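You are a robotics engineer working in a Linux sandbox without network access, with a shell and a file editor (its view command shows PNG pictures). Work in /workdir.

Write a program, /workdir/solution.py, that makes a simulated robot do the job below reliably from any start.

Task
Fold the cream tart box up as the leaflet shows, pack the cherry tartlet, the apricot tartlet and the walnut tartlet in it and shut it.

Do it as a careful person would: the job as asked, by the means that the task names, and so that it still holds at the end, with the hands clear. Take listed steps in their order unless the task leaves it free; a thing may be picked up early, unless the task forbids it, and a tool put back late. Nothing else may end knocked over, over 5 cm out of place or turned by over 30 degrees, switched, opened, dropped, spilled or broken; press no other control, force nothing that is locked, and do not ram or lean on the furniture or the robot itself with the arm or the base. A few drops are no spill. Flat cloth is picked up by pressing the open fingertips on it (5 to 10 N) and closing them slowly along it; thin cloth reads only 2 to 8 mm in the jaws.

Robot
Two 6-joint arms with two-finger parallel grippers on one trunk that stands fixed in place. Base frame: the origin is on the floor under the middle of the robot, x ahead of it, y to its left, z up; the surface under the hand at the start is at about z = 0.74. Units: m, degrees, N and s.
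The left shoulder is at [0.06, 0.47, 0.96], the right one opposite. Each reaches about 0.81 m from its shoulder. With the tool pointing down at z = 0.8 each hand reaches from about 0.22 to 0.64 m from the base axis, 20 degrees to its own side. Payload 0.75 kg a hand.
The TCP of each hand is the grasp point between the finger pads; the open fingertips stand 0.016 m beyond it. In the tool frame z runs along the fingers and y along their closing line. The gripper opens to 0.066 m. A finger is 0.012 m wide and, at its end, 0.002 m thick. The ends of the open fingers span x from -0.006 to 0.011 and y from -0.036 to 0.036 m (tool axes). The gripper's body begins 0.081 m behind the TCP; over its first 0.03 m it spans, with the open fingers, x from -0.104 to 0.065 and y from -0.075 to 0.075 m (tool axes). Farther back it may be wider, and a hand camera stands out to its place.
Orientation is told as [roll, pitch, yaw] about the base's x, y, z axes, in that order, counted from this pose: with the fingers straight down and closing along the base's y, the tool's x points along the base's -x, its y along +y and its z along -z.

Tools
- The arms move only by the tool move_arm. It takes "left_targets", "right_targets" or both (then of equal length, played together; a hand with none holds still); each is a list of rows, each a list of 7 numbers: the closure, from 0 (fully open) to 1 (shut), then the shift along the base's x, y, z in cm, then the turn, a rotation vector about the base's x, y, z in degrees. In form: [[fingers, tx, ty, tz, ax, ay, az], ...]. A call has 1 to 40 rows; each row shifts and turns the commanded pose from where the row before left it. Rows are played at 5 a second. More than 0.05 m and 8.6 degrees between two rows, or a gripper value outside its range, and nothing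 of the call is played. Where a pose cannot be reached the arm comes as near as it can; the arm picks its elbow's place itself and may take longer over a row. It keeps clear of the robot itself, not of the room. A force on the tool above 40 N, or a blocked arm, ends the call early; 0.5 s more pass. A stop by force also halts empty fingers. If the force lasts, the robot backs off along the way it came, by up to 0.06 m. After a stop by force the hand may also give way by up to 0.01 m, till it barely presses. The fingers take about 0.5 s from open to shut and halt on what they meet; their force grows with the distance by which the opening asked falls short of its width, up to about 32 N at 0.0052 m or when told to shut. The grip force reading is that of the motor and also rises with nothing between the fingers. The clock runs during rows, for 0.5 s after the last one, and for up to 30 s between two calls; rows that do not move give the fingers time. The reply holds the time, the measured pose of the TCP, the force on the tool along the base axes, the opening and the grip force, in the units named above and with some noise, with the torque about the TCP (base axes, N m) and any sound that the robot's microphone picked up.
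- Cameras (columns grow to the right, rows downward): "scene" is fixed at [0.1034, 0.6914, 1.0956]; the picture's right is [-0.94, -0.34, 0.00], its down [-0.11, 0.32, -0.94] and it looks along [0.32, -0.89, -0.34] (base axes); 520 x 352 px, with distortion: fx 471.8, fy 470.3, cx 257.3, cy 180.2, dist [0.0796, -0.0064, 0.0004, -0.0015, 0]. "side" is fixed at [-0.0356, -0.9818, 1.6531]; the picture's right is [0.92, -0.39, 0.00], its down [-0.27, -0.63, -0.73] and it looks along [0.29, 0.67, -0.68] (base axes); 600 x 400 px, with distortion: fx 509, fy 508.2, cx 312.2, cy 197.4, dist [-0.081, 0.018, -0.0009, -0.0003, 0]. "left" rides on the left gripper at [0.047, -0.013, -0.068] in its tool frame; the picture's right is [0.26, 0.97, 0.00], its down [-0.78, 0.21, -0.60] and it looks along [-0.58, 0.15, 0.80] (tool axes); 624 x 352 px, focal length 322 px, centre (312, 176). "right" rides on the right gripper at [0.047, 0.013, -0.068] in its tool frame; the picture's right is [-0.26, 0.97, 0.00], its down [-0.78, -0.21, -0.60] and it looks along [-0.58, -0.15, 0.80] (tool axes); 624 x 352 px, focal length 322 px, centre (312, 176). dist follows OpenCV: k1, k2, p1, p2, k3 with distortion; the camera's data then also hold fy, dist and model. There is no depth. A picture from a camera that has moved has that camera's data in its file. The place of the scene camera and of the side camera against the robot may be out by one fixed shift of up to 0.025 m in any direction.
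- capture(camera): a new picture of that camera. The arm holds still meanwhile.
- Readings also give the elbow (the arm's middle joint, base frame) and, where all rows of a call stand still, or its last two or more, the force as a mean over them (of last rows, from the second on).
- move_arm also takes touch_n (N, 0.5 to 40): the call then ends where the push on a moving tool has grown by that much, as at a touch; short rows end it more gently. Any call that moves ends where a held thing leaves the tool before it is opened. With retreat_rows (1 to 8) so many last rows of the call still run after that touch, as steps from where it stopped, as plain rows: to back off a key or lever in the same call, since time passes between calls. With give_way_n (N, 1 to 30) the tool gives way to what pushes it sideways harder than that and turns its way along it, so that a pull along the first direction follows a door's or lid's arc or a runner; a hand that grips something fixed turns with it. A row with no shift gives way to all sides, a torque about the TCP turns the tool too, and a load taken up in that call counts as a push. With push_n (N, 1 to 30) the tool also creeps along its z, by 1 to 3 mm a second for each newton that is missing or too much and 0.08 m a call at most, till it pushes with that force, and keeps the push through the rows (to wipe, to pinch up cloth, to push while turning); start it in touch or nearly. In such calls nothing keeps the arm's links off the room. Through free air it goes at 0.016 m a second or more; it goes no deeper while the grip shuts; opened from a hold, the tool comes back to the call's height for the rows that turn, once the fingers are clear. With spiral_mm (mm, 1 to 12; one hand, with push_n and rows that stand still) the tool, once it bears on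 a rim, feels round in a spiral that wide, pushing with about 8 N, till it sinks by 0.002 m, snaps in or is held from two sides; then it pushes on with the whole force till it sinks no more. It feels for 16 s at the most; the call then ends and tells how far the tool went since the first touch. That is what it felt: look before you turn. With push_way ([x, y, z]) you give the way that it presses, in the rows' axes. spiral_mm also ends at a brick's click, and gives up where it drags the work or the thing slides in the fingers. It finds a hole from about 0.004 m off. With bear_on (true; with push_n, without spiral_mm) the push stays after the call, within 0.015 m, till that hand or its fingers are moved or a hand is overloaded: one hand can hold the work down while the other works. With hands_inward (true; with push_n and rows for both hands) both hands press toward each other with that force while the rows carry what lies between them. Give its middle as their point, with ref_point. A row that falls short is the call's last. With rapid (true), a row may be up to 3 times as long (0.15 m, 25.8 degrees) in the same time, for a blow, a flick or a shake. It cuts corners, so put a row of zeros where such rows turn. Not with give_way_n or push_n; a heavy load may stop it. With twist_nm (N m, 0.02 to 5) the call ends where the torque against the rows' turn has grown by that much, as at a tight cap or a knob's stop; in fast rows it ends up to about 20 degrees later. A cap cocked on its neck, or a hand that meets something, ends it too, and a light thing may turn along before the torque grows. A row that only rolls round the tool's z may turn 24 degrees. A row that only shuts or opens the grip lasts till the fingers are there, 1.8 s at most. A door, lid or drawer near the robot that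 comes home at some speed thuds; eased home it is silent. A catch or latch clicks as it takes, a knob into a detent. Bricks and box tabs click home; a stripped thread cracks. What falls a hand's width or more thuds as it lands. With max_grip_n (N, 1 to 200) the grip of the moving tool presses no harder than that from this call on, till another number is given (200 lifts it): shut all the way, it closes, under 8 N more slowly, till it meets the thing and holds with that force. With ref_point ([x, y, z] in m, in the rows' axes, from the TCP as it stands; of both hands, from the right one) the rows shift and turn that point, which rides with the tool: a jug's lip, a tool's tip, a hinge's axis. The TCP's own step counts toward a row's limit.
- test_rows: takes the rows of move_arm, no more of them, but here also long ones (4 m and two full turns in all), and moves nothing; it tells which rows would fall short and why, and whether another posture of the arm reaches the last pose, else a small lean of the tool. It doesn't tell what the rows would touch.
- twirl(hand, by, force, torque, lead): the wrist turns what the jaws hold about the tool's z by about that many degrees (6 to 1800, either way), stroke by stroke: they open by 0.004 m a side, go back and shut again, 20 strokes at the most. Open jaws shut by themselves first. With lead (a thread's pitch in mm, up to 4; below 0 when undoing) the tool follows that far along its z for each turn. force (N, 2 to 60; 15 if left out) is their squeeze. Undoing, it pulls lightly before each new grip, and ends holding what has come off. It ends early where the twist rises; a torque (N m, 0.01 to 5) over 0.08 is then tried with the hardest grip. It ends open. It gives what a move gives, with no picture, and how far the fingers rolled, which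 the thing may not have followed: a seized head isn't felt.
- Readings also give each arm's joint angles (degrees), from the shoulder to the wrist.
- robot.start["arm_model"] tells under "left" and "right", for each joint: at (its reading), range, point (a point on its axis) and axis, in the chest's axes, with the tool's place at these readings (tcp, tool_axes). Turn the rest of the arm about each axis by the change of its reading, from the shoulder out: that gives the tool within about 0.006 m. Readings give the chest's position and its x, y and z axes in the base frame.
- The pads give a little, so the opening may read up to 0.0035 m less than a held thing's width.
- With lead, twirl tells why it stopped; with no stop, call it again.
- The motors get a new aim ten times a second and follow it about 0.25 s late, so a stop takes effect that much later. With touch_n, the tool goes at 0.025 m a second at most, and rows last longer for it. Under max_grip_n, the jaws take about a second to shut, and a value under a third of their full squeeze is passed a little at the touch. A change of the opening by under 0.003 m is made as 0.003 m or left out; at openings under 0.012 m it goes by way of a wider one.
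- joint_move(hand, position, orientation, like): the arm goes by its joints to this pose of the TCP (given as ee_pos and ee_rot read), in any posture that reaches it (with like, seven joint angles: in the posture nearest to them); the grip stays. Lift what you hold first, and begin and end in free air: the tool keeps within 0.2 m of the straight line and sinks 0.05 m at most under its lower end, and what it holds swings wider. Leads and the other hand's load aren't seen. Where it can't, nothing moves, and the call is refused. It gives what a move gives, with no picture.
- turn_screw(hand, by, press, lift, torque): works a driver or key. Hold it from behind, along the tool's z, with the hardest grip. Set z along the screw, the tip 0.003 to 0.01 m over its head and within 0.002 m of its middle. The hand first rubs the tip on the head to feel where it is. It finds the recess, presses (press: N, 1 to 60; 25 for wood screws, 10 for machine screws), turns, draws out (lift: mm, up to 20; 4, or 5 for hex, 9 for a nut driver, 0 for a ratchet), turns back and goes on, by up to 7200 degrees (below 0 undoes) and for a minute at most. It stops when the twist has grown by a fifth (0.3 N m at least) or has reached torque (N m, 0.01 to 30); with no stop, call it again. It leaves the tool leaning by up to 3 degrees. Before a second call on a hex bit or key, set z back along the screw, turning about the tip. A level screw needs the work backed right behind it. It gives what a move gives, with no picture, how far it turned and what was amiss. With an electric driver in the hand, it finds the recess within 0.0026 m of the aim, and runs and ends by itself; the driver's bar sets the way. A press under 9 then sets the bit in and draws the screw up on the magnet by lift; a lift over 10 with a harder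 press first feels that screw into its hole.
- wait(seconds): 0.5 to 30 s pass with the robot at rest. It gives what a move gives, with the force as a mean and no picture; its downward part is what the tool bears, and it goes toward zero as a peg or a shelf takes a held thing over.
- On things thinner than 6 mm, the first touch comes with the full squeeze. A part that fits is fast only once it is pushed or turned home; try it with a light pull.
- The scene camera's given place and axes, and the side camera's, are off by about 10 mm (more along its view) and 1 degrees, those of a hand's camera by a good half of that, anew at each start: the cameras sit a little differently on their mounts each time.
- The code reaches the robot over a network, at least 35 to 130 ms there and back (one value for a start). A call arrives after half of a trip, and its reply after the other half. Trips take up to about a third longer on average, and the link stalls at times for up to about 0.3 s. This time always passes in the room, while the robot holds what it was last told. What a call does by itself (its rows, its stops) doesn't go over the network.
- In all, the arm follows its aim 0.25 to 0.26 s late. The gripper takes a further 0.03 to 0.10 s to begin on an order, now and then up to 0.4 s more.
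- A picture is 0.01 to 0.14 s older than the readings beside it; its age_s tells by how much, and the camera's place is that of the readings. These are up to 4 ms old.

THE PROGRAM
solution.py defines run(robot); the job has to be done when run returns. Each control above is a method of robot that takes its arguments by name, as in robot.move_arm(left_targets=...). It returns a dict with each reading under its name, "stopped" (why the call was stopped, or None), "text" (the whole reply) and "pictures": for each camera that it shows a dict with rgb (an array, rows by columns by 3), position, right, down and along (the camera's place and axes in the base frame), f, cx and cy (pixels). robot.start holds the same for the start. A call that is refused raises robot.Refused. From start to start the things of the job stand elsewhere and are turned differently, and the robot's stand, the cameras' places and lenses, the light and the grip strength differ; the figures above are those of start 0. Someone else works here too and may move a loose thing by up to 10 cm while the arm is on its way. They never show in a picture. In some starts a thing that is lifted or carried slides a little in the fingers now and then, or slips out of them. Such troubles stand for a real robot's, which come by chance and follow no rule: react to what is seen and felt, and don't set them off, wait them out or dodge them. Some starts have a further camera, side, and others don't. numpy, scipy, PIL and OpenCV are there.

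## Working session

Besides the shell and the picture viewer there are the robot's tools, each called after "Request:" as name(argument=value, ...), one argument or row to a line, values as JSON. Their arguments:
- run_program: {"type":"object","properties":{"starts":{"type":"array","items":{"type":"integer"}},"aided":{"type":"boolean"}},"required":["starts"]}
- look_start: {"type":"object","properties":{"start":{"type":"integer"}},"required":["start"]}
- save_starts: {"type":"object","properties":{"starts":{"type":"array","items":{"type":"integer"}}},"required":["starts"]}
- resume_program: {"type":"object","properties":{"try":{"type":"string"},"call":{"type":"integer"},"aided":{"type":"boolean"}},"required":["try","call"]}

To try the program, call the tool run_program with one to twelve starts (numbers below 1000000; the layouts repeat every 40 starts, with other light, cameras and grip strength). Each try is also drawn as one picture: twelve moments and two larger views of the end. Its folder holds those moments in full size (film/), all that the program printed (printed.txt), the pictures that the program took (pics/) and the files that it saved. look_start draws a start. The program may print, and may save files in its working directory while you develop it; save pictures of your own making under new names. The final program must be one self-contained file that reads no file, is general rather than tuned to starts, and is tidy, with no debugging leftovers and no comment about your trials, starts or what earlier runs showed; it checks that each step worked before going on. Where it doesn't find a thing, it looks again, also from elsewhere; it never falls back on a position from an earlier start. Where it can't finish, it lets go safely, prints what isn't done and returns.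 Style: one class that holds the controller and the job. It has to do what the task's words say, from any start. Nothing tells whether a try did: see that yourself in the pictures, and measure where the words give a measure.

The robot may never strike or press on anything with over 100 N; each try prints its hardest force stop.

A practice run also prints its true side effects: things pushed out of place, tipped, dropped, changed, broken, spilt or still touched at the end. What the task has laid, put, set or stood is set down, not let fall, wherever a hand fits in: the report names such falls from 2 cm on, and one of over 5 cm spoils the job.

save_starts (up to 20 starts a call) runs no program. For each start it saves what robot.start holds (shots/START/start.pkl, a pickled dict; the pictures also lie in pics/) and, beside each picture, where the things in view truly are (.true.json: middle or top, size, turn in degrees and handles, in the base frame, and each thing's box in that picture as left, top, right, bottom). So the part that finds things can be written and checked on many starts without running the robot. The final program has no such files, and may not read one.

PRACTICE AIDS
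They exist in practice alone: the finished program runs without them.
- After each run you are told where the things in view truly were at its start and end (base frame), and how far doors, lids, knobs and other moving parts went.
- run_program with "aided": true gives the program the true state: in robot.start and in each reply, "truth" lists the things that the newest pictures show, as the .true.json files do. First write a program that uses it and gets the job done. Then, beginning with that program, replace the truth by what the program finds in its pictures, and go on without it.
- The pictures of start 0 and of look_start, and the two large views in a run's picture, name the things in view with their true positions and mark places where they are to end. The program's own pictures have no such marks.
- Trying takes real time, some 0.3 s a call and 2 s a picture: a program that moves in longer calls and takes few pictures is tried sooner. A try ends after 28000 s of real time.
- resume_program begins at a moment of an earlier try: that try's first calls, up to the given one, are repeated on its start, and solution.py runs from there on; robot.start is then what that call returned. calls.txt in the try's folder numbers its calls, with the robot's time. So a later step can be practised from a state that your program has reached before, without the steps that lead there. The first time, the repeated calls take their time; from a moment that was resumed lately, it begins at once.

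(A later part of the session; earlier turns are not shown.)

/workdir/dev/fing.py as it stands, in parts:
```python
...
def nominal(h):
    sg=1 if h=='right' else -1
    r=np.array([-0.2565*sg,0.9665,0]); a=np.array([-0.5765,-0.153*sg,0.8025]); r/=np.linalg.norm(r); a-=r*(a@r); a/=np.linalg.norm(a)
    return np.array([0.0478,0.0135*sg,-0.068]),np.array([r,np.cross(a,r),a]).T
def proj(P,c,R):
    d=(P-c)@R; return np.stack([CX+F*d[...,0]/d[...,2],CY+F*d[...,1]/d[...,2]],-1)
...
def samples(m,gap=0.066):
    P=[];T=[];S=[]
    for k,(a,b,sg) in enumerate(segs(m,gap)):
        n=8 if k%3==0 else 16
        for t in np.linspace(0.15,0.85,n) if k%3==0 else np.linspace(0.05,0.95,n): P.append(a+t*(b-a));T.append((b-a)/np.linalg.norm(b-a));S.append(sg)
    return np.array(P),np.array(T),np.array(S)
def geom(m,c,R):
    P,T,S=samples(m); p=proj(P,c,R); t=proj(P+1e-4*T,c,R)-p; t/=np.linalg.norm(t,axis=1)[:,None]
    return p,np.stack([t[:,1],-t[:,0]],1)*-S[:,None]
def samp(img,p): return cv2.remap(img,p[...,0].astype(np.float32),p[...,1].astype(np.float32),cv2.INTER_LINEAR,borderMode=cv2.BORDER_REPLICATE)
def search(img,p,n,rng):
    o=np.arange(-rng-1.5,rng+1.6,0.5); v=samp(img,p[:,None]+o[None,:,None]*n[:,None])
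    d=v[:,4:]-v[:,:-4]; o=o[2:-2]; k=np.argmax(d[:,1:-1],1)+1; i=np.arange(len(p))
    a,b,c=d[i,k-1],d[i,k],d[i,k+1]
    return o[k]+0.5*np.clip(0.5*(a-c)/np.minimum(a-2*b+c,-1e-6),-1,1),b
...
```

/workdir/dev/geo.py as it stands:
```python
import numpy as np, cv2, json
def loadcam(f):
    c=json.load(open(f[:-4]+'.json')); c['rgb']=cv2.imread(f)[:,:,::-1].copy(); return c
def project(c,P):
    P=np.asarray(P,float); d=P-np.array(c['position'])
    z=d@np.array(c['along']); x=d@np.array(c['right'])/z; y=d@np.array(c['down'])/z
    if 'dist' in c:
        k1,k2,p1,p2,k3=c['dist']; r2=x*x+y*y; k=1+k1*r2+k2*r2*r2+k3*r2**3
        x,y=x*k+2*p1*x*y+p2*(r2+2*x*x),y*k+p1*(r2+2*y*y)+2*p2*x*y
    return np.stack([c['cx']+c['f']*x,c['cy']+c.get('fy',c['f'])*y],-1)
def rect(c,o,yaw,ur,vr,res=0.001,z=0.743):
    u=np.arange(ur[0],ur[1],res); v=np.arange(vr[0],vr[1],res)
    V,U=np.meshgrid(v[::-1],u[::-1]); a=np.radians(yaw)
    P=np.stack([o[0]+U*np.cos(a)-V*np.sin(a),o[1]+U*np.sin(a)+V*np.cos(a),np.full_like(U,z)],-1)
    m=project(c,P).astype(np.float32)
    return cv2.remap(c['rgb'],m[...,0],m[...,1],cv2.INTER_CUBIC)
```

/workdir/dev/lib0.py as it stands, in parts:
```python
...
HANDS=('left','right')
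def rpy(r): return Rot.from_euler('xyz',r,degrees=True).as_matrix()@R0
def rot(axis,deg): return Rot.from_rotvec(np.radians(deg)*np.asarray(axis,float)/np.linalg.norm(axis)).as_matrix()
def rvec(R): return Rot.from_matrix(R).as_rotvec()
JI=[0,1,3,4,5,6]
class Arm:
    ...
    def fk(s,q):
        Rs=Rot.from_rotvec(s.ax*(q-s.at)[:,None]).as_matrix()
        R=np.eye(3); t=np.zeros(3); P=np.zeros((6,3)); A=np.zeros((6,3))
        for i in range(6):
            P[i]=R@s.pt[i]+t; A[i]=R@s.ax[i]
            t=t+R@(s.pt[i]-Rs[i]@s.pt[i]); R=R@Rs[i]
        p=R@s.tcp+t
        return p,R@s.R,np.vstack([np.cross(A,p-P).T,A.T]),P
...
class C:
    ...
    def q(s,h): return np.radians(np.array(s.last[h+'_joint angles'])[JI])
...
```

```bash
cd /workdir && cat > dev/flat.py <<'E'
from fing import *
import json,glob
from geo import loadcam
FM=np.array([0.0091,0.016,-0.0004,0.0161,-0.363,0.1005,0.003,0.2057,0.4218])
def fcam(h,x): c,R=nominal(h); return c+x[:3],Rot.from_rotvec(x[3:]).as_matrix()@R
def fit_fingers(rgb,h):
    g=np.sqrt(rgb.astype(np.float32).mean(2)); gb=cv2.GaussianBlur(g,(0,0),1.2); c0,R=nominal(h); P,_,_=samples(FM); p,n=geom(FM,c0,R)
    x=np.zeros(3)
    for rng,st,k in((15,1.5,4),(2,0.5,2)):
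        G=x+np.stack(np.meshgrid(*[np.arange(-rng,rng+.01,st)*1e-3]*3),-1).reshape(-1,3)
        pp=proj(P[None]-G[:,None],c0,R); sc=np.clip(samp(gb,pp+k*n)-samp(gb,pp-k*n),-1,2.5).mean(1); x=G[np.argmax(sc)]
    x=np.r_[x,0,0,0]; W=np.array([1/5e-3]*3+[1/0.007]*3)*0.7
    for rng in(4,2,1.5):
        p,n=geom(FM,*fcam(h,x)); o,st=search(g,p,n,rng); w=np.clip((st-0.7)/1.5,0,1); q=p+o[:,None]*n
        f=lambda x:(lambda pn:((q-pn[0])*pn[1]).sum(1)*w)(geom(FM,*fcam(h,x)))
        x=least_squares(lambda x:np.r_[f(x),x*W],x,x_scale=1e-3,loss='soft_l1',f_scale=0.3,max_nfev=10).x
    return x,np.median(np.abs(f(x)))
HALF=[(0,195),(37,195),(38,197.7),(71,197.7),(72,195),(94,195),(94,141.6),(97.5,141.6),(97.5,91.6),(99.5,91.6),(99.5,146.8),(136,146.8),(146.5,129),(146.5,89),(147.9,89),(147.9,-89),(146.5,-89),(146.5,-127),(136,-145),(99.5,-145),(99.5,-91.6),(97.5,-91.6),(97.5,-141.6),(93,-141.6),(93,-148),(101,-150),(111,-158),(122,-171),(135,-193),(135,-291),(93,-306),(93,-313.9),(88,-313.9),(78,-356.7),(0,-356.7)]
SLOT=[(36,82.7),(36,86.7),(73,86.7),(73,82.7),(36,82.7)]
def outline(H=HALF,S=SLOT,step=5):
    P=[];N=[];I=[]
    for j,poly in enumerate((H,S)):
        poly=np.array(poly,float)
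        for i,(a,b) in enumerate(zip(poly[:-1],poly[1:])):
            L=np.linalg.norm(b-a)
            if L<6: continue
            t=(b-a)/L; n=np.array([-t[1],t[0]])*(1 if j==0 else -1); k=int(np.ceil((L-3)/step))
            for s in (np.arange(k)+0.5)/k*(L-3)+1.5:
                for sg in(1,-1): P.append([*((a+s*t)*[sg,1]),3]); N.append([*(n*[sg,1]),0]); I.append(j*100+i)
    return np.array(P)/1e3,np.array(N),np.array(I)
def fmask(h,x,gap):
    c,R=fcam(h,x); M=np.zeros((352,624),np.uint8)
    for sg in(-1,1):
        pts=[]
        for dz in(0,0.062):
            for X in(-0.0004-0.40*dz,0.0091+0.25*dz):
                for Y in(0.08*dz,0.003+0.45*dz): pts.append([X,sg*(gap/2+Y),0.016-dz])
        cv2.fillConvexPoly(M,cv2.convexHull(proj(np.array(pts),c,R).astype(np.int32)),1)
    return cv2.dilate(M,np.ones((7,7),np.uint8))
def fit_pose(rgb,c,R,M,P,N):
    # camera pose (box frame)
    g=np.log(rgb[...,2].astype(np.float32)+0.3*rgb[...,1]+10); g=cv2.GaussianBlur(g,(0,0),0.6); x=np.zeros(6)
    def cam(x): D=Rot.from_rotvec(x[3:]).as_matrix(); piv=c+R[:,2]*0.09; return piv+x[:3]+D@(c-piv),D@R
    W=np.array([1/6e-3]*3+[1/0.05]*3)
    for rng in(25,18,12,7,4,2,2):
        cc,RR=cam(x); p=proj(P,cc,RR); T=np.cross(N,[0,0,1]); t=proj(P+1e-4*T,cc,RR)-p; t/=np.linalg.norm(t,axis=1)[:,None]; n=np.stack([t[:,1],-t[:,0]],1)
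        n*=np.sign(((proj(P+1e-4*N,cc,RR)-p)*n).sum(1))[:,None]
        ok=((P-cc)@RR[:,2]>0.03)&(p[:,0]>4)&(p[:,0]<620)&(p[:,1]>4)&(p[:,1]<348)
        o,st=search(g,p,-n,rng); q=p-o[:,None]*n
        ok&=(q[:,0]>2)&(q[:,0]<622)&(q[:,1]>2)&(q[:,1]<350)&(samp(M.astype(np.float32),q[:,None])[:,0]<0.1)&(samp(M.astype(np.float32),p[:,None])[:,0]<0.1)&(st>0.12)
        f=lambda x:((q-proj(P,*cam(x)))*n).sum(1)[ok]
        r=least_squares(lambda x:np.r_[f(x),x*W],x,x_scale=1e-3,loss='cauchy',f_scale=max(0.4,rng/6),max_nfev=12); x=r.x
    cc,RR=cam(x); d=np.c_[(q-[CX,CY])/F,np.ones(len(q))]@RR.T; Q=cc+d*((0.003-cc[2])/d[:,2])[:,None]
    J=r.jac; cov=np.linalg.inv(J.T@J)*0.25
    return cc,RR,np.median(np.abs(f(x))),ok,Q,np.sqrt(np.diag(cov))
def load(run,st):
    log=pickle.load(open(run+'/log.pkl','rb')); ps=json.load(open('dev/poses.json'))[str(st%40)]
    o=np.array([*ps['c'],0.74]); B=rot([0,0,1],ps['yaw']); out=[]
    fs={h:sorted(glob.glob(run+f'/pics/*_{h}.png'))[1:] for h in HANDS}; last=None
    for e in log[1:]:
        if e['name']=='capture' and e['kw']['camera'] in HANDS:
            h=e['kw']['camera']; out.append(dict(h=h,f=fs[h].pop(0),L=last['L'],prev=prev,e=last))
        elif e['name']=='move_arm': prev=last; last=e
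    return log[0]['L'],o,B,out
if __name__=='__main__':
    P,N,I=outline(); res=[]; acc=np.zeros((800,1500,3)); cnt=np.zeros((800,1500,1)); QQ=[]
    for st in(8,6,19):
        S,o,B,pics=load(f'runs/004_start{st}',st)
        for h in HANDS:
            X=[]
            for d in pics:
                if d['h']==h and d['L'][h+'_finger_gap']>0.06: X.append(fit_fingers(loadcam(d['f'])['rgb'],h)[0])
            X=np.array(X); x=np.median(X,0); print(st,h,(x*[1e3,1e3,1e3,57,57,57]).round(2),(X.std(0)*[1e3,1e3,1e3,57,57,57]).round(2))
            ct,Rt=fcam(h,x)
            for d in pics:
                if d['h']!=h: continue
                L=d['L']; p=np.array(L[h+'_ee_pos']); R=rpy(L[h+'_ee_rot']); rgb=loadcam(d['f'])['rgb']; M=fmask(h,x,L[h+'_finger_gap'])
                cc,RR,e,ok,Q,sd=fit_pose(rgb,B.T@(p+R@ct-o),B.T@R@Rt,M,P,N)
                Rtrue=B@RR@Rt.T; ptrue=o+B@cc-Rtrue@ct
                res.append(dict(st=st,h=h,L=L,prev=d['prev'] and d['prev']['L'],p=ptrue,R=Rtrue,e=e,n=ok.sum(),sd=sd,arm=S['arm_model'][h]))
                if e<0.5 and ok.sum()>80:
                    QQ.append((ok,((Q-P)*N).sum(1)))
                    V,U=np.meshgrid(0.22-np.arange(1500)*0.0004,0.16-np.arange(800)*0.0004); G=np.stack([U,V,0*U+0.003],-1); pp=proj(G,cc,RR).astype(np.float32)
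                    w=(cv2.remap((1-M).astype(np.float32),pp[...,0],pp[...,1],cv2.INTER_LINEAR)>0.99)*((G-cc)@RR[:,2]>0)/np.linalg.norm(G-cc,axis=2)**4
                    acc+=w[...,None]*cv2.remap(rgb,pp[...,0],pp[...,1],cv2.INTER_CUBIC); cnt+=w[...,None]
    print([(round(r['e'],2),int(r['n'])) for r in res])
    pickle.dump(res,open('dev/calib.pkl','wb')); cv2.imwrite('v/a.png',(acc/(cnt+1e-9))[:,:,::-1])
    for i in np.unique(I):
        v=np.concatenate([d[ok&(I==i)] for ok,d in QQ]); s=np.concatenate([np.arange(len(I))[ok&(I==i)] for ok,d in QQ]); 
        if len(v)>3: print(i,(HALF[i:i+2] if i<100 else SLOT[i-100:i-98]),len(v),round(1e3*np.median(v[s<=np.median(s)]),1),round(1e3*np.median(v[s>=np.median(s)]),1))
E
time python3 dev/flat.py
```

```text
8 left [ 1.95  2.55 -3.66 -0.2  -0.11 -0.8 ] [0.04 0.15 0.06 0.05 0.04 0.07]
8 right [ 1.14 -1.65  1.95 -0.65  0.62  0.21] [0.14 0.11 0.27 0.06 0.04 0.04]
6 left [ 1.33  0.38 -0.25  0.04 -0.35  0.1 ] [0.1  0.14 0.15 0.05 0.05 0.04]
6 right [-2.17  0.74 -1.4  -0.19 -0.07 -0.35] [0.07 0.14 0.19 0.06 0.03 0.05]
19 left [ 3.93  0.83 -3.47 -0.08 -0.36  0.2 ] [0.09 0.18 0.15 0.06 0.05 0.06]
19 right [-10.16  -0.95   7.97  -0.3    0.06   0.32] [1.03 0.42 3.71 0.38 0.15 0.17]
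[(np.float64(0.26), 112), (np.float64(0.27), 175), (np.float64(0.11), 29), (np.float64(0.19), 123), (np.float64(0.3), 140), (np.float64(0.1), 46), (np.float64(0.19), 108), (np.float64(0.25), 155), (np.float64(0.15), 98), (np.float64(0.26), 140), (np.float64(0.43), 149), (np.float64(0.23), 121), (np.float64(0.28), 116), (np.float64(0.26), 220), (np.float64(0.23), 180), (np.float64(0.24), 154), (np.float64(0.26), 172), (np.float64(0.17), 170), (np.float64(0.18), 74), (np.float64(0.29), 172), (np.float64(0.16), 132), (np.float64(0.21), 107), (np.float64(0.19), 136), (np.float64(0.29), 270), (np.float64(0.43), 154), (np.float64(0.36), 161), (np.float64(0.17), 24), (np.float64(0.31), 169), (np.float64(0.36), 161), (np.float64(0.3), 119), (np.float64(0.25), 128), (np.float64(0.32), 176), (np.float64(0.23), 94), (np.float64(0.2), 110), (np.float64(0.21), 127), (np.float64(0.19), 150), (np.float64(0.27), 40), (np.float64(0.27), 161), (np.float64(0.28), 189), (np.float64(0.13), 87), (np.float64(0.19), 143), (np.float64(0.16), 67), (np.float64(0.15), 31), (np.float64(0.19), 117), (np.float64(0.15), 156), (np.float64(0.1), 30), (np.float64(0.24), 144), (np.float64(0.29), 99), (np.float64(0.37), 155), (np.float64(0.32), 141), (np.float64(0.22), 71), (np.float64(0.31), 165), (np.float64(0.27), 143), (np.float64(0.21), 81), (np.float64(0.19), 104), (np.float64(0.22), 261), (np.float64(0.13), 71), (np.float64(0.4), 211), (np.float64(0.21), 125), (np.float64(0.26), 201), (np.float64(0.26), 68), (np.float64(0.26), 137), (np.float64(0.33), 139), (np.float64(0.15), 94), (np.float64(0.29), 268), (np.float64(0.29), 111), (np.float64(0.4), 52), (np.float64(0.16), 87), (np.float64(0.23), 107), (np.float64(0.12), 28), (np.float64(0.24), 133), (np.float64(0.17), 62)]
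0 [(0, 195), (37, 195)] 339 -0.1 -0.1
2 [(38, 197.7), (71, 197.7)] 284 0.2 0.2
4 [(72, 195), (94, 195)] 193 -0.1 -0.1
5 [(94, 195), (94, 141.6)] 533 -1.3 -0.2
7 [(97.5, 141.6), (97.5, 91.6)] 526 0.4 0.3
9 [(99.5, 91.6), (99.5, 146.8)] 569 -0.4 -0.3
10 [(99.5, 146.8), (136, 146.8)] 360 0.3 0.2
11 [(136, 146.8), (146.5, 129)] 153 -0.2 -0.8
12 [(146.5, 129), (146.5, 89)] 297 -0.3 -0.5
14 [(147.9, 89), (147.9, -89)] 1388 -0.0 -0.0
16 [(146.5, -89), (146.5, -127)] 202 -0.6 -0.5
17 [(146.5, -127), (136, -145)] 94 -0.7 -0.2
18 [(136, -145), (99.5, -145)] 204 0.9 0.9
19 [(99.5, -145), (99.5, -91.6)] 496 -0.6 -0.4
21 [(97.5, -91.6), (97.5, -141.6)] 456 -0.1 -0.0
23 [(93, -141.6), (93, -148)] 41 0.1 0.4
24 [(93, -148), (101, -150)] 76 0.2 0.3
25 [(101, -150), (111, -158)] 70 0.5 0.8
26 [(111, -158), (122, -171)] 79 0.7 0.7
27 [(122, -171), (135, -193)] 107 0.2 -0.1
28 [(135, -193), (135, -291)] 347 -0.0 -0.0
29 [(135, -291), (93, -306)] 158 0.8 1.5
30 [(93, -306), (93, -313.9)] 23 0.5 0.8
32 [(88, -313.9), (78, -356.7)] 201 -0.0 -0.8
33 [(78, -356.7), (0, -356.7)] 378 -0.0 -0.0
101 [(36, 86.7), (73, 86.7)] 442 0.2 0.2
103 [(73, 82.7), (36, 82.7)] 442 0.0 0.1[ WARN:0@15.505] global loadsave.cpp:1063 imwrite_ Unsupported depth image for selected encoder is fallbacked to CV_8U.

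real	0m15.813s
user	0m15.035s
sys	0m0.886s
```

View /workdir/v/a.png

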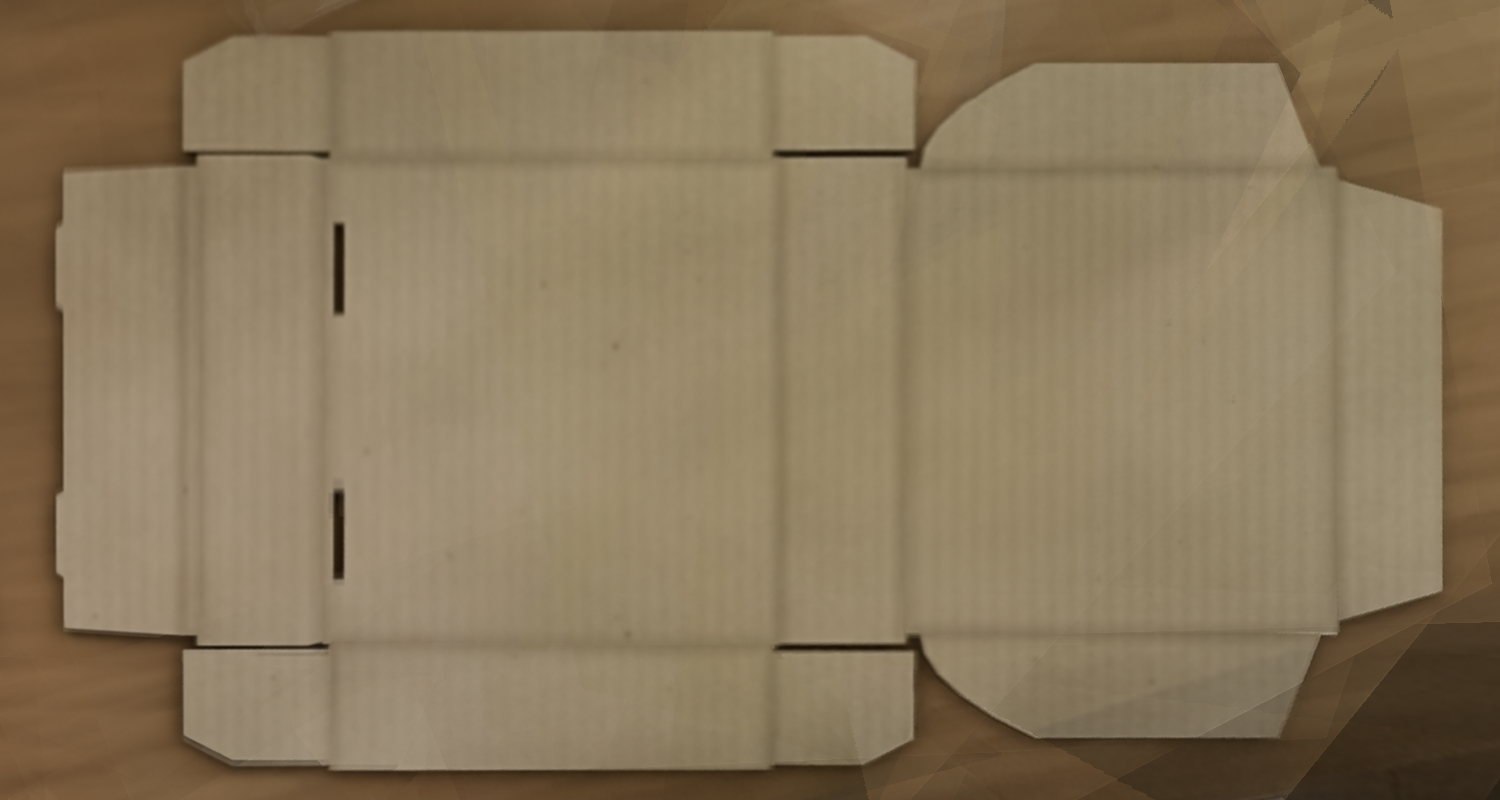

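```bash
cd /workdir && cat > dev/an3.py <<'E'
from lib0 import *
res=pickle.load(open('dev/calib.pkl','rb'))
for st in(8,6,19):
  for h in HANDS:
    D=[r for r in res if r['st']==st and r['h']==h and r['sd'][:3].max()<0.0006 and r['e']<0.35]
    arm=Arm(D[0]['arm']); A=[];b=[]
    for r in D:
        L=r['L']; q=np.radians(np.array(L[h+'_joint angles'])[JI]); p=np.array(L[h+'_ee_pos']); R=rpy(L[h+'_ee_rot'])
        J=arm.fk(q)[2]; e=np.r_[r['p']-p,rvec(r['R']@R.T)]; dq=np.linalg.solve(J,e)
        qp=np.radians(np.array(r['prev'][h+'_joint angles'])[JI]) if r['prev'] else q
        if st!=19: print(st,h[0],'q',np.degrees(q).round(0),'dp',(1e3*e[:3]).round(1),'dr',np.degrees(e[3:]).round(1),'dq',np.degrees(dq).round(1),np.sign(q-qp).astype(int))
        W=np.array([1e3]*3+[57.3*2]*3); A.append(J*W[:,None]); b.append(e*W)
    A=np.vstack(A);b=np.concatenate(b); x=np.linalg.lstsq(A,b,rcond=None)[0]; print('  offs',np.degrees(x).round(2),'res',((b-A@x).reshape(-1,6).std(0)*[1,1,1,.5,.5,.5]).round(2))
E
python3 dev/an3.py
```

```text
Traceback (most recent call last):
  File "/workdir/dev/an3.py", line 6, in <module>
    arm=Arm(D[0]['arm']); A=[];b=[]
            ~^^^
IndexError: list index out of range
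```

```bash
cd /workdir && sed -i "s/r\['sd'\]\[:3\].max()<0.0006/r['n']>100/" dev/an3.py && python3 dev/an3.py; python3 -c "
import pickle,numpy as np
np.set_printoptions(suppress=True,precision=2)
for r in pickle.load(open('dev/calib.pkl','rb'))[:5]: print(r['sd']*[1e3,1e3,1e3,57,57,57])"
```

```text
8 l q [62. 27. 90. -2. 55. 99.] dp [ 3.7 15.1 12.5] dr [-6.7  5.2  4.9] dq [-4.3 -5.   6.   9.  -4.7 -3.2] [ 1  1 -1 -1 -1  1]
8 l q [43. 36. 59.  7. 96.  5.] dp [-2.3  1.6  0.2] dr [-2.9  2.3  3.3] dq [-1.5 -1.3  2.5  3.9 -1.7  1.1] [-1  1 -1  1  1 -1]
8 l q [ 57.  24.  86.  20.  58. 101.] dp [14.2 20.1 20.9] dr [-7.2  7.3  4.8] dq [-6.4 -4.4  5.2 12.4 -1.2 -6.6] [-1  1 -1 -1  1  1]
8 l q [36. 33. 81. 32. 64. 50.] dp [2.5 2.1 4.5] dr [-3.2  2.7  4.2] dq [-1.7 -0.8  1.8  4.7 -1.   0.2] [-1  1 -1  1  1 -1]
8 l q [ 58.  39.  64.  10.  76. 114.] dp [11.1  8.7 17.2] dr [-4.7  6.5  5.2] dq [-4.5 -2.2  1.6  8.2  0.2 -1.1] [-1 -1  1  1 -1 -1]
8 l q [ 49.  23. 100.   2.  52.  14.] dp [ 1.1  0.5 -1.4] dr [-2.3  2.3  5.1] dq [-1.5  0.   0.4  3.7 -0.7  1.6] [-1 -1  1 -1 -1 -1]
8 l q [ 63.  52.  38.   8.  96. 103.] dp [ 6.2  6.9 19.5] dr [-3.9  5.1  3.6] dq [-3.1 -3.9  4.2  6.3 -1.6  0.3] [ 1  1 -1 -1  1  1]
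  offs [-2.97 -2.64  3.11  5.88 -1.69 -0.17] res [4.2  6.73 8.27 2.13 1.43 0.81]
8 r q [31. 29. 88. 33. 75. 18.] dp [-0.2  0.6  5.7] dr [1.2 1.  0.9] dq [-0.4  0.2 -0.9  1.   1.8 -1. ] [-1 -1  1  1 -1 -1]
8 r q [ 60.  20.  88.  13.  55. 122.] dp [-1.  -0.1 -1.6] dr [-1.3  0.7  0.7] dq [ 0.   0.9 -1.4 -0.1  2.1 -0.2] [ 1 -1 -1 -1 -1  1]
8 r q [ 42.  55.  27.  16. 107. 131.] dp [ 0.3 -6.6  4. ] dr [0.9 1.7 1.7] dq [-1.  -0.1 -0.2  1.5  1.6 -2.2] [-1  1 -1  1  1  1]
8 r q [ 40.   6. 104.  -0.  92. -15.] dp [ 2.5 -0.   2.7] dr [0.7 3.1 0.4] dq [-1.4  1.4 -1.9  1.6  2.4 -2.6] [-1 -1  1 -1 -1 -1]
8 r q [ 29.   0. 121.  20.  70. -10.] dp [2.1 0.5 3.5] dr [1.3 2.2 0.9] dq [-1.3  1.2 -1.5  1.6  2.5 -2.4] [-1 -1  1  1 -1  1]
8 r q [ 42.  10. 109.   6.  54.  -6.] dp [-2.7 -0.1  1.5] dr [-0.1  1.3  0.4] dq [-0.2  0.1 -0.6  1.   1.6 -0.9] [ 1  1 -1 -1 -1  1]
8 r q [ 60.  56.  34.  -8.  95. 134.] dp [ 1.1 -5.6  3. ] dr [-0.3  2.1  0.9] dq [-0.9 -0.  -0.6  1.5  1.7 -2.1] [ 1  1 -1 -1  1  1]
8 r q [ 53.  29.  77.   5.  58. 105.] dp [-1.5 -4.2  0.6] dr [-0.4  0.9  1. ] dq [-0.5 -0.3  0.2  0.9  1.1 -1.6] [ 1  1 -1 -1 -1  1]
8 r q [ 58.   8. 108. -10.  70.  58.] dp [-0.4 -5.2  2.2] dr [-0.   2.   0.6] dq [-1.2 -0.4  0.   1.7  1.1 -2.8] [ 1 -1  1 -1  1 -1]
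8 r q [ 47.  13. 103.   1.  75.  -5.] dp [ 5.8 -2.7  4.8] dr [0.6 3.7 0.7] dq [-2.4  1.3 -2.5  2.6  3.4 -4.2] [-1  1 -1  1  1 -1]
8 r q [ 75.  44.  67. -27.  48. 152.] dp [ 7.5 -8.7 -1.4] dr [-1.4  1.  -0.1] dq [-1.2 -0.4  0.5  1.8  0.8 -2.4] [ 1  1 -1 -1 -1  1]
8 r q [ 23.  19.  95.  12.  80. -51.] dp [-0.   2.1  2.9] dr [1.2 1.8 0.7] dq [-0.4  0.9 -1.5  1.4  2.2 -1.4] [-1 -1  1  1  1 -1]
  offs [-0.81  0.49 -1.14  1.33  2.17 -1.94] res [2.66 1.78 1.38 0.44 0.55 0.25]
6 l q [60. 24. 86.  5. 63. 75.] dp [ 0.3  0.3 -5. ] dr [ 0.2 -2.4 -3.4] dq [ 0.7 -0.2  1.2 -2.  -1.9 -2.1] [ 1  1 -1 -1  1  1]
6 l q [ 29.  14. 107.  49.  56.  59.] dp [ 8.4 -1.3 -3.6] dr [ 1.4 -0.6 -2.3] dq [-0.1  2.2 -3.2 -2.5  1.8  0.1] [-1 -1  1  1 -1 -1]
6 l q [ 60.  20. 105.  -3.  45.  64.] dp [-0.9 -1.  -2.8] dr [ 0.5 -2.3 -3.8] dq [ 0.9 -0.   0.8 -2.5 -1.6 -1.4] [ 1  1 -1 -1 -1  1]
6 l q [ 44.  15. 108.   3.  60. -60.] dp [ 4.8 -3.6  0.2] dr [ 1.   0.1 -4. ] dq [ 0.3  1.4 -2.2 -1.   1.7 -3.1] [-1 -1  1  1  1 -1]
6 l q [46. 31. 83. 10. 70. 17.] dp [-4.6 -0.2 -5.8] dr [-0.2 -3.6 -3.6] dq [ 1.5 -1.5  3.4 -2.5 -4.3 -1.8] [-1 -1  1  1 -1 -1]
  offs [ 0.36  0.62 -0.32 -0.95 -0.57 -2.71] res [4.55 1.72 1.81 0.42 1.55 0.23]
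6 r q [37. 28. 91. 35. 71. 22.] dp [-0.9  5.5  2.8] dr [ 2.1 -0.7 -5.4] dq [-0.  -2.2  3.6  3.1 -5.   1.6] [-1 -1  1  1 -1 -1]
6 r q [ 51.  11. 107.   4.  54.   5.] dp [-5.  10.2  2.6] dr [ 3.3  0.5 -5.4] dq [ 0.7 -0.8  0.9  2.2 -2.7  4.9] [ 1 -1  1 -1 -1 -1]
6 r q [ 60.  31.  72.   3.  60. 113.] dp [-7.9  3.5  4. ] dr [ 4.   1.  -3.9] dq [ 0.3 -2.4  4.   1.9 -4.7  3.7] [ 1  1 -1 -1 -1  1]
6 r q [ 52.  14. 101.   3.  76.   1.] dp [-5.9  9.6 -2. ] dr [ 3.2  0.  -4.8] dq [ 0.1 -0.8  1.4  3.  -3.2  3.6] [-1 -1  1 -1  1 -1]
6 r q [ 58.  28.  87.  -9.  64. 156.] dp [-7.5  2.9 -0.1] dr [ 4.   0.7 -4.2] dq [-0.2 -1.8  2.8  2.7 -3.6  3.4] [ 1  1 -1 -1 -1  1]
6 r q [58. 27. 76.  2. 82. 58.] dp [-4.2  5.4  0.7] dr [ 3.6  1.2 -4.3] dq [-0.6 -1.4  2.   3.3 -3.1  2.9] [ 1  1 -1 -1  1  1]
6 r q [ 56.  49.  49.  -2.  90. 145.] dp [-4.3  3.2  0.8] dr [ 3.7  1.1 -3.8] dq [-0.7 -2.5  4.2  3.4 -4.1  2.8] [-1  1 -1 -1  1  1]
6 r q [ 62.  40.  69. -14.  78.   3.] dp [-9.   7.6 -4.4] dr [ 3.9  0.1 -3.9] dq [ 0.4 -1.1  2.3  2.2 -3.6  4.6] [ 1  1 -1 -1  1  1]
  offs [-0.1  -1.21  1.89  2.87 -3.04  3.25] res [1.49 3.25 1.26 0.29 0.63 0.26]
  offs [-0.45  0.12 -0.23  2.23  0.14  0.63] res [2.28 3.59 1.04 0.93 0.79 0.28]
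  offs [-1.05 -0.26  0.16  2.85  0.33  2.13] res [1.4  2.26 1.61 0.56 0.31 0.36]
[0.58 1.36 1.29 0.62 0.25 0.15]
[0.93 0.63 0.48 0.17 0.23 0.05]
[1.15 2.42 2.06 0.62 0.42 0.19]
[1.64 2.33 1.69 0.7  0.43 0.18]
[0.9  0.55 0.25 0.19 0.28 0.06]
```

```bash
cd /workdir && python3 - <<'E'
import re
s=open('dev/flat.py').read()
s=re.sub(r"HALF=\[.*\]\n","HALF=[(0,194.9),(37,194.9),(38,197.9),(71,197.9),(72,194.9),(92.2,194.9),(94.2,141.6),(97.7,141.6),(97.7,91.6),(99.8,91.6),(99.8,147),(136,147),(146,128.5),(146,88.4),(147.9,88.4),(147.9,-89),(146,-89),(146,-126.5),(135.5,-145.9),(100,-145.9),(100,-90),(97.5,-90),(97.5,-142.8),(93.2,-142.8),(93.2,-148),(101,-149.7),(111.5,-157.5),(122.6,-170.6),(135,-193),(135,-291.5),(93.5,-307.8),(93.5,-314.7),(88,-314.7),(77,-356.7),(0,-356.7)]\n",s,1)
s=s.replace("SLOT=[(36,82.7),(36,86.7),(73,86.7),(73,82.7),(36,82.7)]","SLOT=[(35.5,82.7),(35.5,86.6),(71,86.6),(71,82.7),(35.5,82.7)]")
s=s.replace("def fit_pose(rgb,c,R,M,P,N):","def fit_pose(rgb,c,R,M,P,N,rngs=(25,18,12,7,4,2,2)):").replace("for rng in(25,18,12,7,4,2,2):","for rng in rngs:")
s=s.replace("return cc,RR,np.median(np.abs(f(x))),ok,Q,np.sqrt(np.diag(cov))","return cc,RR,np.median(np.abs(f(x))),ok,Q,(J[:-6].T@J[:-6]/0.25)")
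s=s[:s.index("if __name__")]
s+='''
def coarse(rgb,c,R,M,P,N):
    g=np.log(rgb[...,2].astype(np.float32)+0.3*rgb[...,1]+10); g=cv2.GaussianBlur(g,(0,0),2); Mf=cv2.dilate(M,np.ones((9,9),np.uint8)).astype(np.float32)
    piv=c+R[:,2]*0.09; best=(-1e9,)
    a=np.radians(np.arange(-8,8.1,1.33)); G=Rot.from_rotvec(np.stack(np.meshgrid(a,a,a),-1).reshape(-1,3)).as_matrix()
    P=P[::2];N=N[::2]
    cs=piv+G@(c-piv); Rs=G@R
    def pr(P):
        d=np.einsum('kni,kij->knj',P[None]-cs[:,None],Rs); return np.stack([CX+F*d[...,0]/np.abs(d[...,2]),CY+F*d[...,1]/np.abs(d[...,2])],-1)
    p=pr(P); n=pr(P+1e-3*N)-p; n/=np.linalg.norm(n,axis=-1,keepdims=True)
    ok=(p[...,0]>0)&(p[...,0]<624)&(p[...,1]>0)&(p[...,1]<352)&(samp(Mf,p)<0.1)
    sc=(np.clip(samp(g,p-5*n)-samp(g,p+5*n),-0.4,0.4)*ok).sum(1); k=np.argmax(sc)
    return cs[k],Rs[k]
'''
open('dev/flat.py','w').write(s)
E
cat > dev/an4.py <<'E'
from flat import *
P,N,I=outline(); res=[]
for st in(8,6,19):
    S,o,B,pics=load(f'runs/004_start{st}',st)
    for h in HANDS:
        X=np.array([fit_fingers(loadcam(d['f'])['rgb'],h)[0] for d in pics if d['h']==h and d['L'][h+'_finger_gap']>0.06]); x=np.median(X,0)
        if st==19 and h=='right': print((X*[1e3,1e3,1e3,57,57,57]).round(1))
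        ct,Rt=fcam(h,x)
        for d in pics:
            if d['h']!=h: continue
            L=d['L']; p=np.array(L[h+'_ee_pos']); R=rpy(L[h+'_ee_rot']); rgb=loadcam(d['f'])['rgb']; M=fmask(h,x,L[h+'_finger_gap'])
            cc,RR=coarse(rgb,B.T@(p+R@ct-o),B.T@R@Rt,M,P,N)
            cc,RR,e,ok,Q,H=fit_pose(rgb,cc,RR,M,P,N,(15,10,6,4,2,2))
            Rtrue=B@RR@Rt.T; ptrue=o+B@cc-Rtrue@ct; Bb=np.kron(np.eye(2),B)
            res.append(dict(st=st,h=h,L=L,prev=d['prev'] and d['prev']['L'],p=ptrue,R=Rtrue,e=e,n=ok.sum(),H=Bb@H@Bb.T,arm=S['arm_model'][h]))
pickle.dump(res,open('dev/calib.pkl','wb'))
E
cat > dev/an5.py <<'E'
from lib0 import *
res=pickle.load(open('dev/calib.pkl','rb'))
for st in(8,6,19):
  for h in HANDS:
    D=[r for r in res if r['st']==st and r['h']==h and r['n']>90 and r['e']<0.3]
    arm=Arm(D[0]['arm']); rows=[]
    for r in D:
        L=r['L']; q=np.radians(np.array(L[h+'_joint angles'])[JI]); p=np.array(L[h+'_ee_pos']); R=rpy(L[h+'_ee_rot'])
        _,_,J,Pj=arm.fk(q); e=np.r_[r['p']-p,rvec(r['R']@R.T)]
        cov=np.linalg.inv(r['H'])+np.diag([0.5e-3]*3+[0.002]*3)**2
        rows.append((J,e,np.linalg.cholesky(np.linalg.inv(cov)).T,q,cov,R))
    for name,f,pr in(('joint',lambda J,R:J,[.05]*6),('base',lambda J,R:np.eye(6),[.01]*3+[.1]*3),('joint+shift',lambda J,R:np.c_[J,np.eye(6)[:,:3]],[.05]*6+[.02]*3),('j+sh+tool',lambda J,R:np.c_[J,np.eye(6)[:,:3],np.kron(np.eye(2),R)],[.05]*6+[.02]*3+[.002]*3+[.01]*3),('rotjoint',lambda J,R:np.c_[J*np.array([0,0,0,1,1,1])[:,None],J,np.eye(6)[:,:3],np.kron(np.eye(2),R)],[.05]*6+[.02]*6+[.01]*3+[.002]*3+[.01]*3)):
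        A=np.vstack([W@f(J,R) for J,e,W,q,cov,R in rows]+[np.diag(1/np.array(pr))]); b=np.concatenate([W@e for J,e,W,q,cov,R in rows]+[np.zeros(len(pr))]); x=np.linalg.lstsq(A,b,rcond=None)[0]
        E=np.array([e-f(J,R)@x for J,e,W,q,cov,R in rows])*[1e3,1e3,1e3,57.3,57.3,57.3]
        print(st,h[0],len(D),name,'chi',round(((b-A@x)**2).sum()/len(D)/6,1),E.std(0).round(1),(np.degrees(x[:6]).round(1),(1e3*x[6:12]).round(1),np.degrees(x[12:]).round(1)) if name=='j+sh+tool' else '')
E
python3 dev/an4.py; python3 dev/an5.py
```

```text
[[-10.2  -0.9   8.2  -0.3   0.    0.4]
 [ -7.1  -1.6  -2.2   0.8   0.3   0.4]
 [-10.   -1.    7.9  -0.4  -0.    0.3]
 [-10.2  -0.7   7.9  -0.2   0.1   0.4]
 [-10.1  -0.9   7.7  -0.3   0.1   0.3]
 [ -8.2  -2.1  -0.1   0.4   0.5  -0.2]
 [-10.2  -1.1   8.   -0.4   0.1   0.3]
 [-10.2  -0.8   8.2  -0.3   0.1   0.4]
 [-10.2  -0.9   8.1  -0.3   0.1   0.3]
 [-10.1  -1.    8.1  -0.4  -0.    0.3]]
8 l 6 joint chi 7.9 [3.2 3.3 4.4 1.3 1.  0.1] 
8 l 6 base chi 19.5 [4.4 3.9 3.9 1.  1.2 0.7] 
8 l 6 joint+shift chi 6.6 [3.7 3.  4.3 1.2 0.9 0.1] 
8 l 6 j+sh+tool chi 5.6 [3.6 2.4 4.  1.2 0.9 0.1] (array([-1.1, -1. ,  0.1,  4. ,  0.6,  1.8]), array([ 1. ,  4.1, -5.1, -3. , -0.1,  1.4]), array([-0.1,  0.2, -0.1]))
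8 l 6 rotjoint chi 4.8 [3.6 2.7 3.2 1.2 0.8 0.1] 
8 r 13 joint chi 3.2 [2.  1.6 1.5 0.3 0.4 0.1] 
8 r 13 base chi 19.6 [2.3 3.1 2.  0.8 0.7 0.4] 
8 r 13 joint+shift chi 2.2 [1.7 1.5 1.4 0.3 0.4 0.2] 
8 r 13 j+sh+tool chi 1.5 [1.7 1.2 1.2 0.3 0.4 0.1] (array([-0.4, -0.3,  0. ,  1.5,  1.6, -1.6]), array([ 4.2, -0.4, -0.4, -1.6, -0.3,  0.3]), array([-0.1,  0.1, -0.1]))
8 r 13 rotjoint chi 1.4 [1.6 1.2 1.1 0.3 0.4 0.1] 
6 l 8 joint chi 4.3 [2.5 1.7 1.3 0.2 0.7 0.2] 
6 l 8 base chi 7.1 [2.3 0.8 1.4 0.6 0.7 0.5] 
6 l 8 joint+shift chi 3.6 [2.7 1.5 1.1 0.2 0.8 0.2] 
6 l 8 j+sh+tool chi 2.5 [2.3 0.8 1.  0.2 0.7 0.1] (array([ 0.5, -0.8,  0.7, -1.1, -0.9, -2.4]), array([ 0.6,  2.1, -1.7, -0.7, -1.3,  4.6]), array([-0.2, -0.4,  0.1]))
6 l 8 rotjoint chi 2.3 [2.4 0.7 1.  0.2 0.7 0.1] 
6 r 8 joint chi 4.3 [1.2 2.5 0.9 0.2 0.3 0.2] 
6 r 8 base chi 17.7 [2.8 1.9 2.1 0.6 0.5 0.6] 
6 r 8 joint+shift chi 1.9 [1.2 1.8 0.7 0.1 0.3 0.2] 
6 r 8 j+sh+tool chi 1.0 [1.1 0.8 0.5 0.1 0.3 0.2] (array([-1. , -0.2, -0.2,  3. , -2.1,  2.3]), array([-9.8, -2.2, -1.6, -1.8,  0. , -0.1]), array([0. , 0. , 0.1]))
6 r 8 rotjoint chi 1.0 [1.  0.7 0.6 0.1 0.2 0.2] 
19 l 6 joint chi 6.9 [1.7 2.7 1.1 0.4 0.5 0.2] 
19 l 6 base chi 9.2 [2.6 2.8 1.4 0.4 0.5 0.4] 
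19 l 6 joint+shift chi 4.4 [1.6 2.4 1.3 0.5 0.5 0.2] 
19 l 6 j+sh+tool chi 2.1 [1.6 1.7 1.1 0.5 0.5 0.2] (array([-0.6, -0.8, -0.4,  2.4,  0.5,  0.7]), array([-2.1,  0.6, -5.4, -2. ,  2.4,  1.8]), array([ 0.5, -0.2, -0. ]))
19 l 6 rotjoint chi 2.0 [1.6 1.6 1.2 0.5 0.5 0.2] 
19 r 9 joint chi 3.1 [1.2 2.3 1.  0.4 0.2 0.2] 
19 r 9 base chi 13.0 [2.1 3.5 2.6 0.5 0.5 0.5] 
19 r 9 joint+shift chi 2.8 [1.1 2.3 1.  0.4 0.2 0.2] 
19 r 9 j+sh+tool chi 1.2 [1.2 1.  0.9 0.3 0.2 0.2] (array([-0.9,  0.1,  0.2,  2.8, -0.4,  2.1]), array([ 0. , -3.2,  3.4, -2.1,  0.5,  1.5]), array([0. , 0.2, 0.1]))
19 r 9 rotjoint chi 1.0 [1.  0.8 0.8 0.3 0.2 0.2] <stdin>:3: DeprecationWarning: 'count' is passed as positional argument
```

```bash
cd /workdir && cat > dev/an6.py <<'E'
from lib0 import *
res=pickle.load(open('dev/calib.pkl','rb'))
G=[]
for st in(8,6,19):
  for h in HANDS:
    D=[r for r in res if r['st']==st and r['h']==h and r['n']>60 and r['e']<0.3]
    arm=Arm(D[0]['arm']); rows=[]
    for r in D:
        L=r['L']; q=np.radians(np.array(L[h+'_joint angles'])[JI]); p=np.array(L[h+'_ee_pos']); R=rpy(L[h+'_ee_rot'])
        _,_,J,Pj=arm.fk(q); e=np.r_[r['p']-p,rvec(r['R']@R.T)]
        cov=np.linalg.inv(r['H'])+np.diag([0.5e-3]*3+[0.002]*3)**2
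        qp=np.radians(np.array(r['prev'][h+'_joint angles'])[JI]) if r['prev'] else q
        ms=[(0.8,(Pj[1]+Pj[2])/2,2),(0.8,(Pj[2]+Pj[4])/2,4),(0.75,p+R@[-0.01,0,-0.12],6)]
        tg=np.array([sum(m*np.cross(c-Pj[j],[0,0,-9.8])@J[3:,j] for m,c,k in ms if j<k) for j in range(6)])
        tau=J.T@np.r_[L[h+'_contact_force'],L[h+'_ft_torque']]
        rows.append(dict(J=J,e=e,W=np.linalg.cholesky(np.linalg.inv(cov+1e-9*np.eye(6))).T,R=R,tg=tg,sg=np.sign(q-qp),tau=tau,q=q))
    G.append(rows)
def fit(name,feat,pr,per=None,ppr=[]):
    ng=len(pr); nl=15+len(ppr); A=[];b=[];Fs=[]
    for i,rows in enumerate(G):
        for r in rows:
            M=np.zeros((6,ng+nl*len(G))); M[:,:ng]=feat(r); M[:,ng+nl*i:ng+nl*i+15]=np.c_[r['J'],np.eye(6)[:,:3],np.kron(np.eye(2),r['R'])]
            if per: M[:,ng+nl*i+15:ng+nl*i+nl]=per(r)
            A.append(r['W']@M); b.append(r['W']@r['e']); Fs.append(M)
    P=np.diag(1/np.array(pr+([.04]*6+[.005]*3+[.001]*3+[.005]*3+ppr)*len(G))); w=np.ones(len(A))
    for it in range(8):
        x=np.linalg.lstsq(np.vstack([a*k for a,k in zip(A,w)]+[P]),np.concatenate([a*k for a,k in zip(b,w)]+[np.zeros(len(P))]),rcond=None)[0]
        c=np.array([((bb-a@x)**2).mean() for a,bb in zip(A,b)]); w=1/np.sqrt(1+c/2)
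    E=np.array([r['e']-M@x for r,M in zip([r for rows in G for r in rows],Fs)])*[1e3,1e3,1e3,57.3,57.3,57.3]
    print(name,'chi',np.median(c).round(2),np.log(1+c/2).mean().round(3),(1.48*np.median(np.abs(E),0)).round(2),np.degrees(x[:ng]).round(2))
    return x[ng:].reshape(len(G),nl)
fit('none',lambda r:np.zeros((6,1)),[1])
fit('grav',lambda r:r['J']*r['tg'],[.03]*6)
fit('sgngrav',lambda r:r['J']*np.tanh(r['tg']/0.03),[.03]*6)
fit('dir',lambda r:r['J']*r['sg'],[.03]*6)
fit('tau',lambda r:r['J']*r['tau'],[.03]*6)
x=fit('all',lambda r:np.c_[r['J']*r['tg'],r['J']*np.tanh(r['tg']/0.03),r['J']*r['sg']],[.03]*18)
print(np.c_[np.degrees(x[:,:6]),1e3*x[:,6:12]].round(1))
x=fit('pergrav',lambda r:np.zeros((6,1)),[1],lambda r:np.c_[r['J']*r['tg'],r['J']*np.tanh(r['tg']/0.03)],[.005]*12)
x=fit('perscale',lambda r:np.zeros((6,1)),[1],lambda r:np.c_[r['J']*r['q']],[.01]*6)
E
python3 dev/an6.py
```

```text
none chi 1.06 0.619 [1.59 1.09 0.89 0.2  0.29 0.18] [-0.]
grav chi 1.18 0.611 [1.45 1.09 0.87 0.2  0.31 0.16] [-0.   -0.03  0.16 -0.22 -0.07  0.68]
sgngrav chi 1.11 0.616 [1.49 1.07 0.86 0.18 0.32 0.17] [-0.   -0.34 -0.02 -0.03  0.01  0.07]
dir chi 1.07 0.602 [1.54 0.94 0.82 0.19 0.28 0.15] [ 0.   -0.05 -0.06  0.01  0.01 -0.07]
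tau chi 0.97 0.606 [1.45 1.07 0.79 0.22 0.28 0.18] [ 0.04 -0.04  0.02  0.12  0.01  0.66]
all chi 1.09 0.598 [1.6  0.96 0.95 0.18 0.32 0.16] [-0.   -0.03  0.11  0.1  -0.01  0.15 -0.   -0.16 -0.28 -0.05 -0.    0.03 -0.   -0.04 -0.06 -0.    0.01 -0.06]
[[-1.5 -0.4 -0.3  4.   0.9  1.5 -1.5  1.6 -6.6 -1.8  0.7  0.5]
 [-0.5  0.2 -0.2  1.5  1.6 -1.6  3.7 -0.7 -0.3 -1.3 -0.1  0.2]
 [ 0.1 -0.1  0.2 -1.3 -0.7 -2.8 -2.7 -1.1 -3.6 -0.3  0.3  1.5]
 [-0.8  0.2 -0.3  3.  -2.2  2.6 -8.  -3.1 -1.5 -1.4 -0.2 -0.3]
 [-0.6 -0.6 -0.   2.5  0.4  0.7  0.2 -0.6 -5.8 -1.4  1.5  0.4]
 [-0.8  0.5  0.   2.8 -0.4  2.1 -0.1 -3.6  2.7 -1.7  0.5  0.7]]
pergrav chi 0.98 0.584 [1.56 1.04 0.8  0.19 0.35 0.13] [-0.]
perscale chi 0.9 0.56 [1.44 0.85 0.86 0.19 0.31 0.15] [-0.]
```

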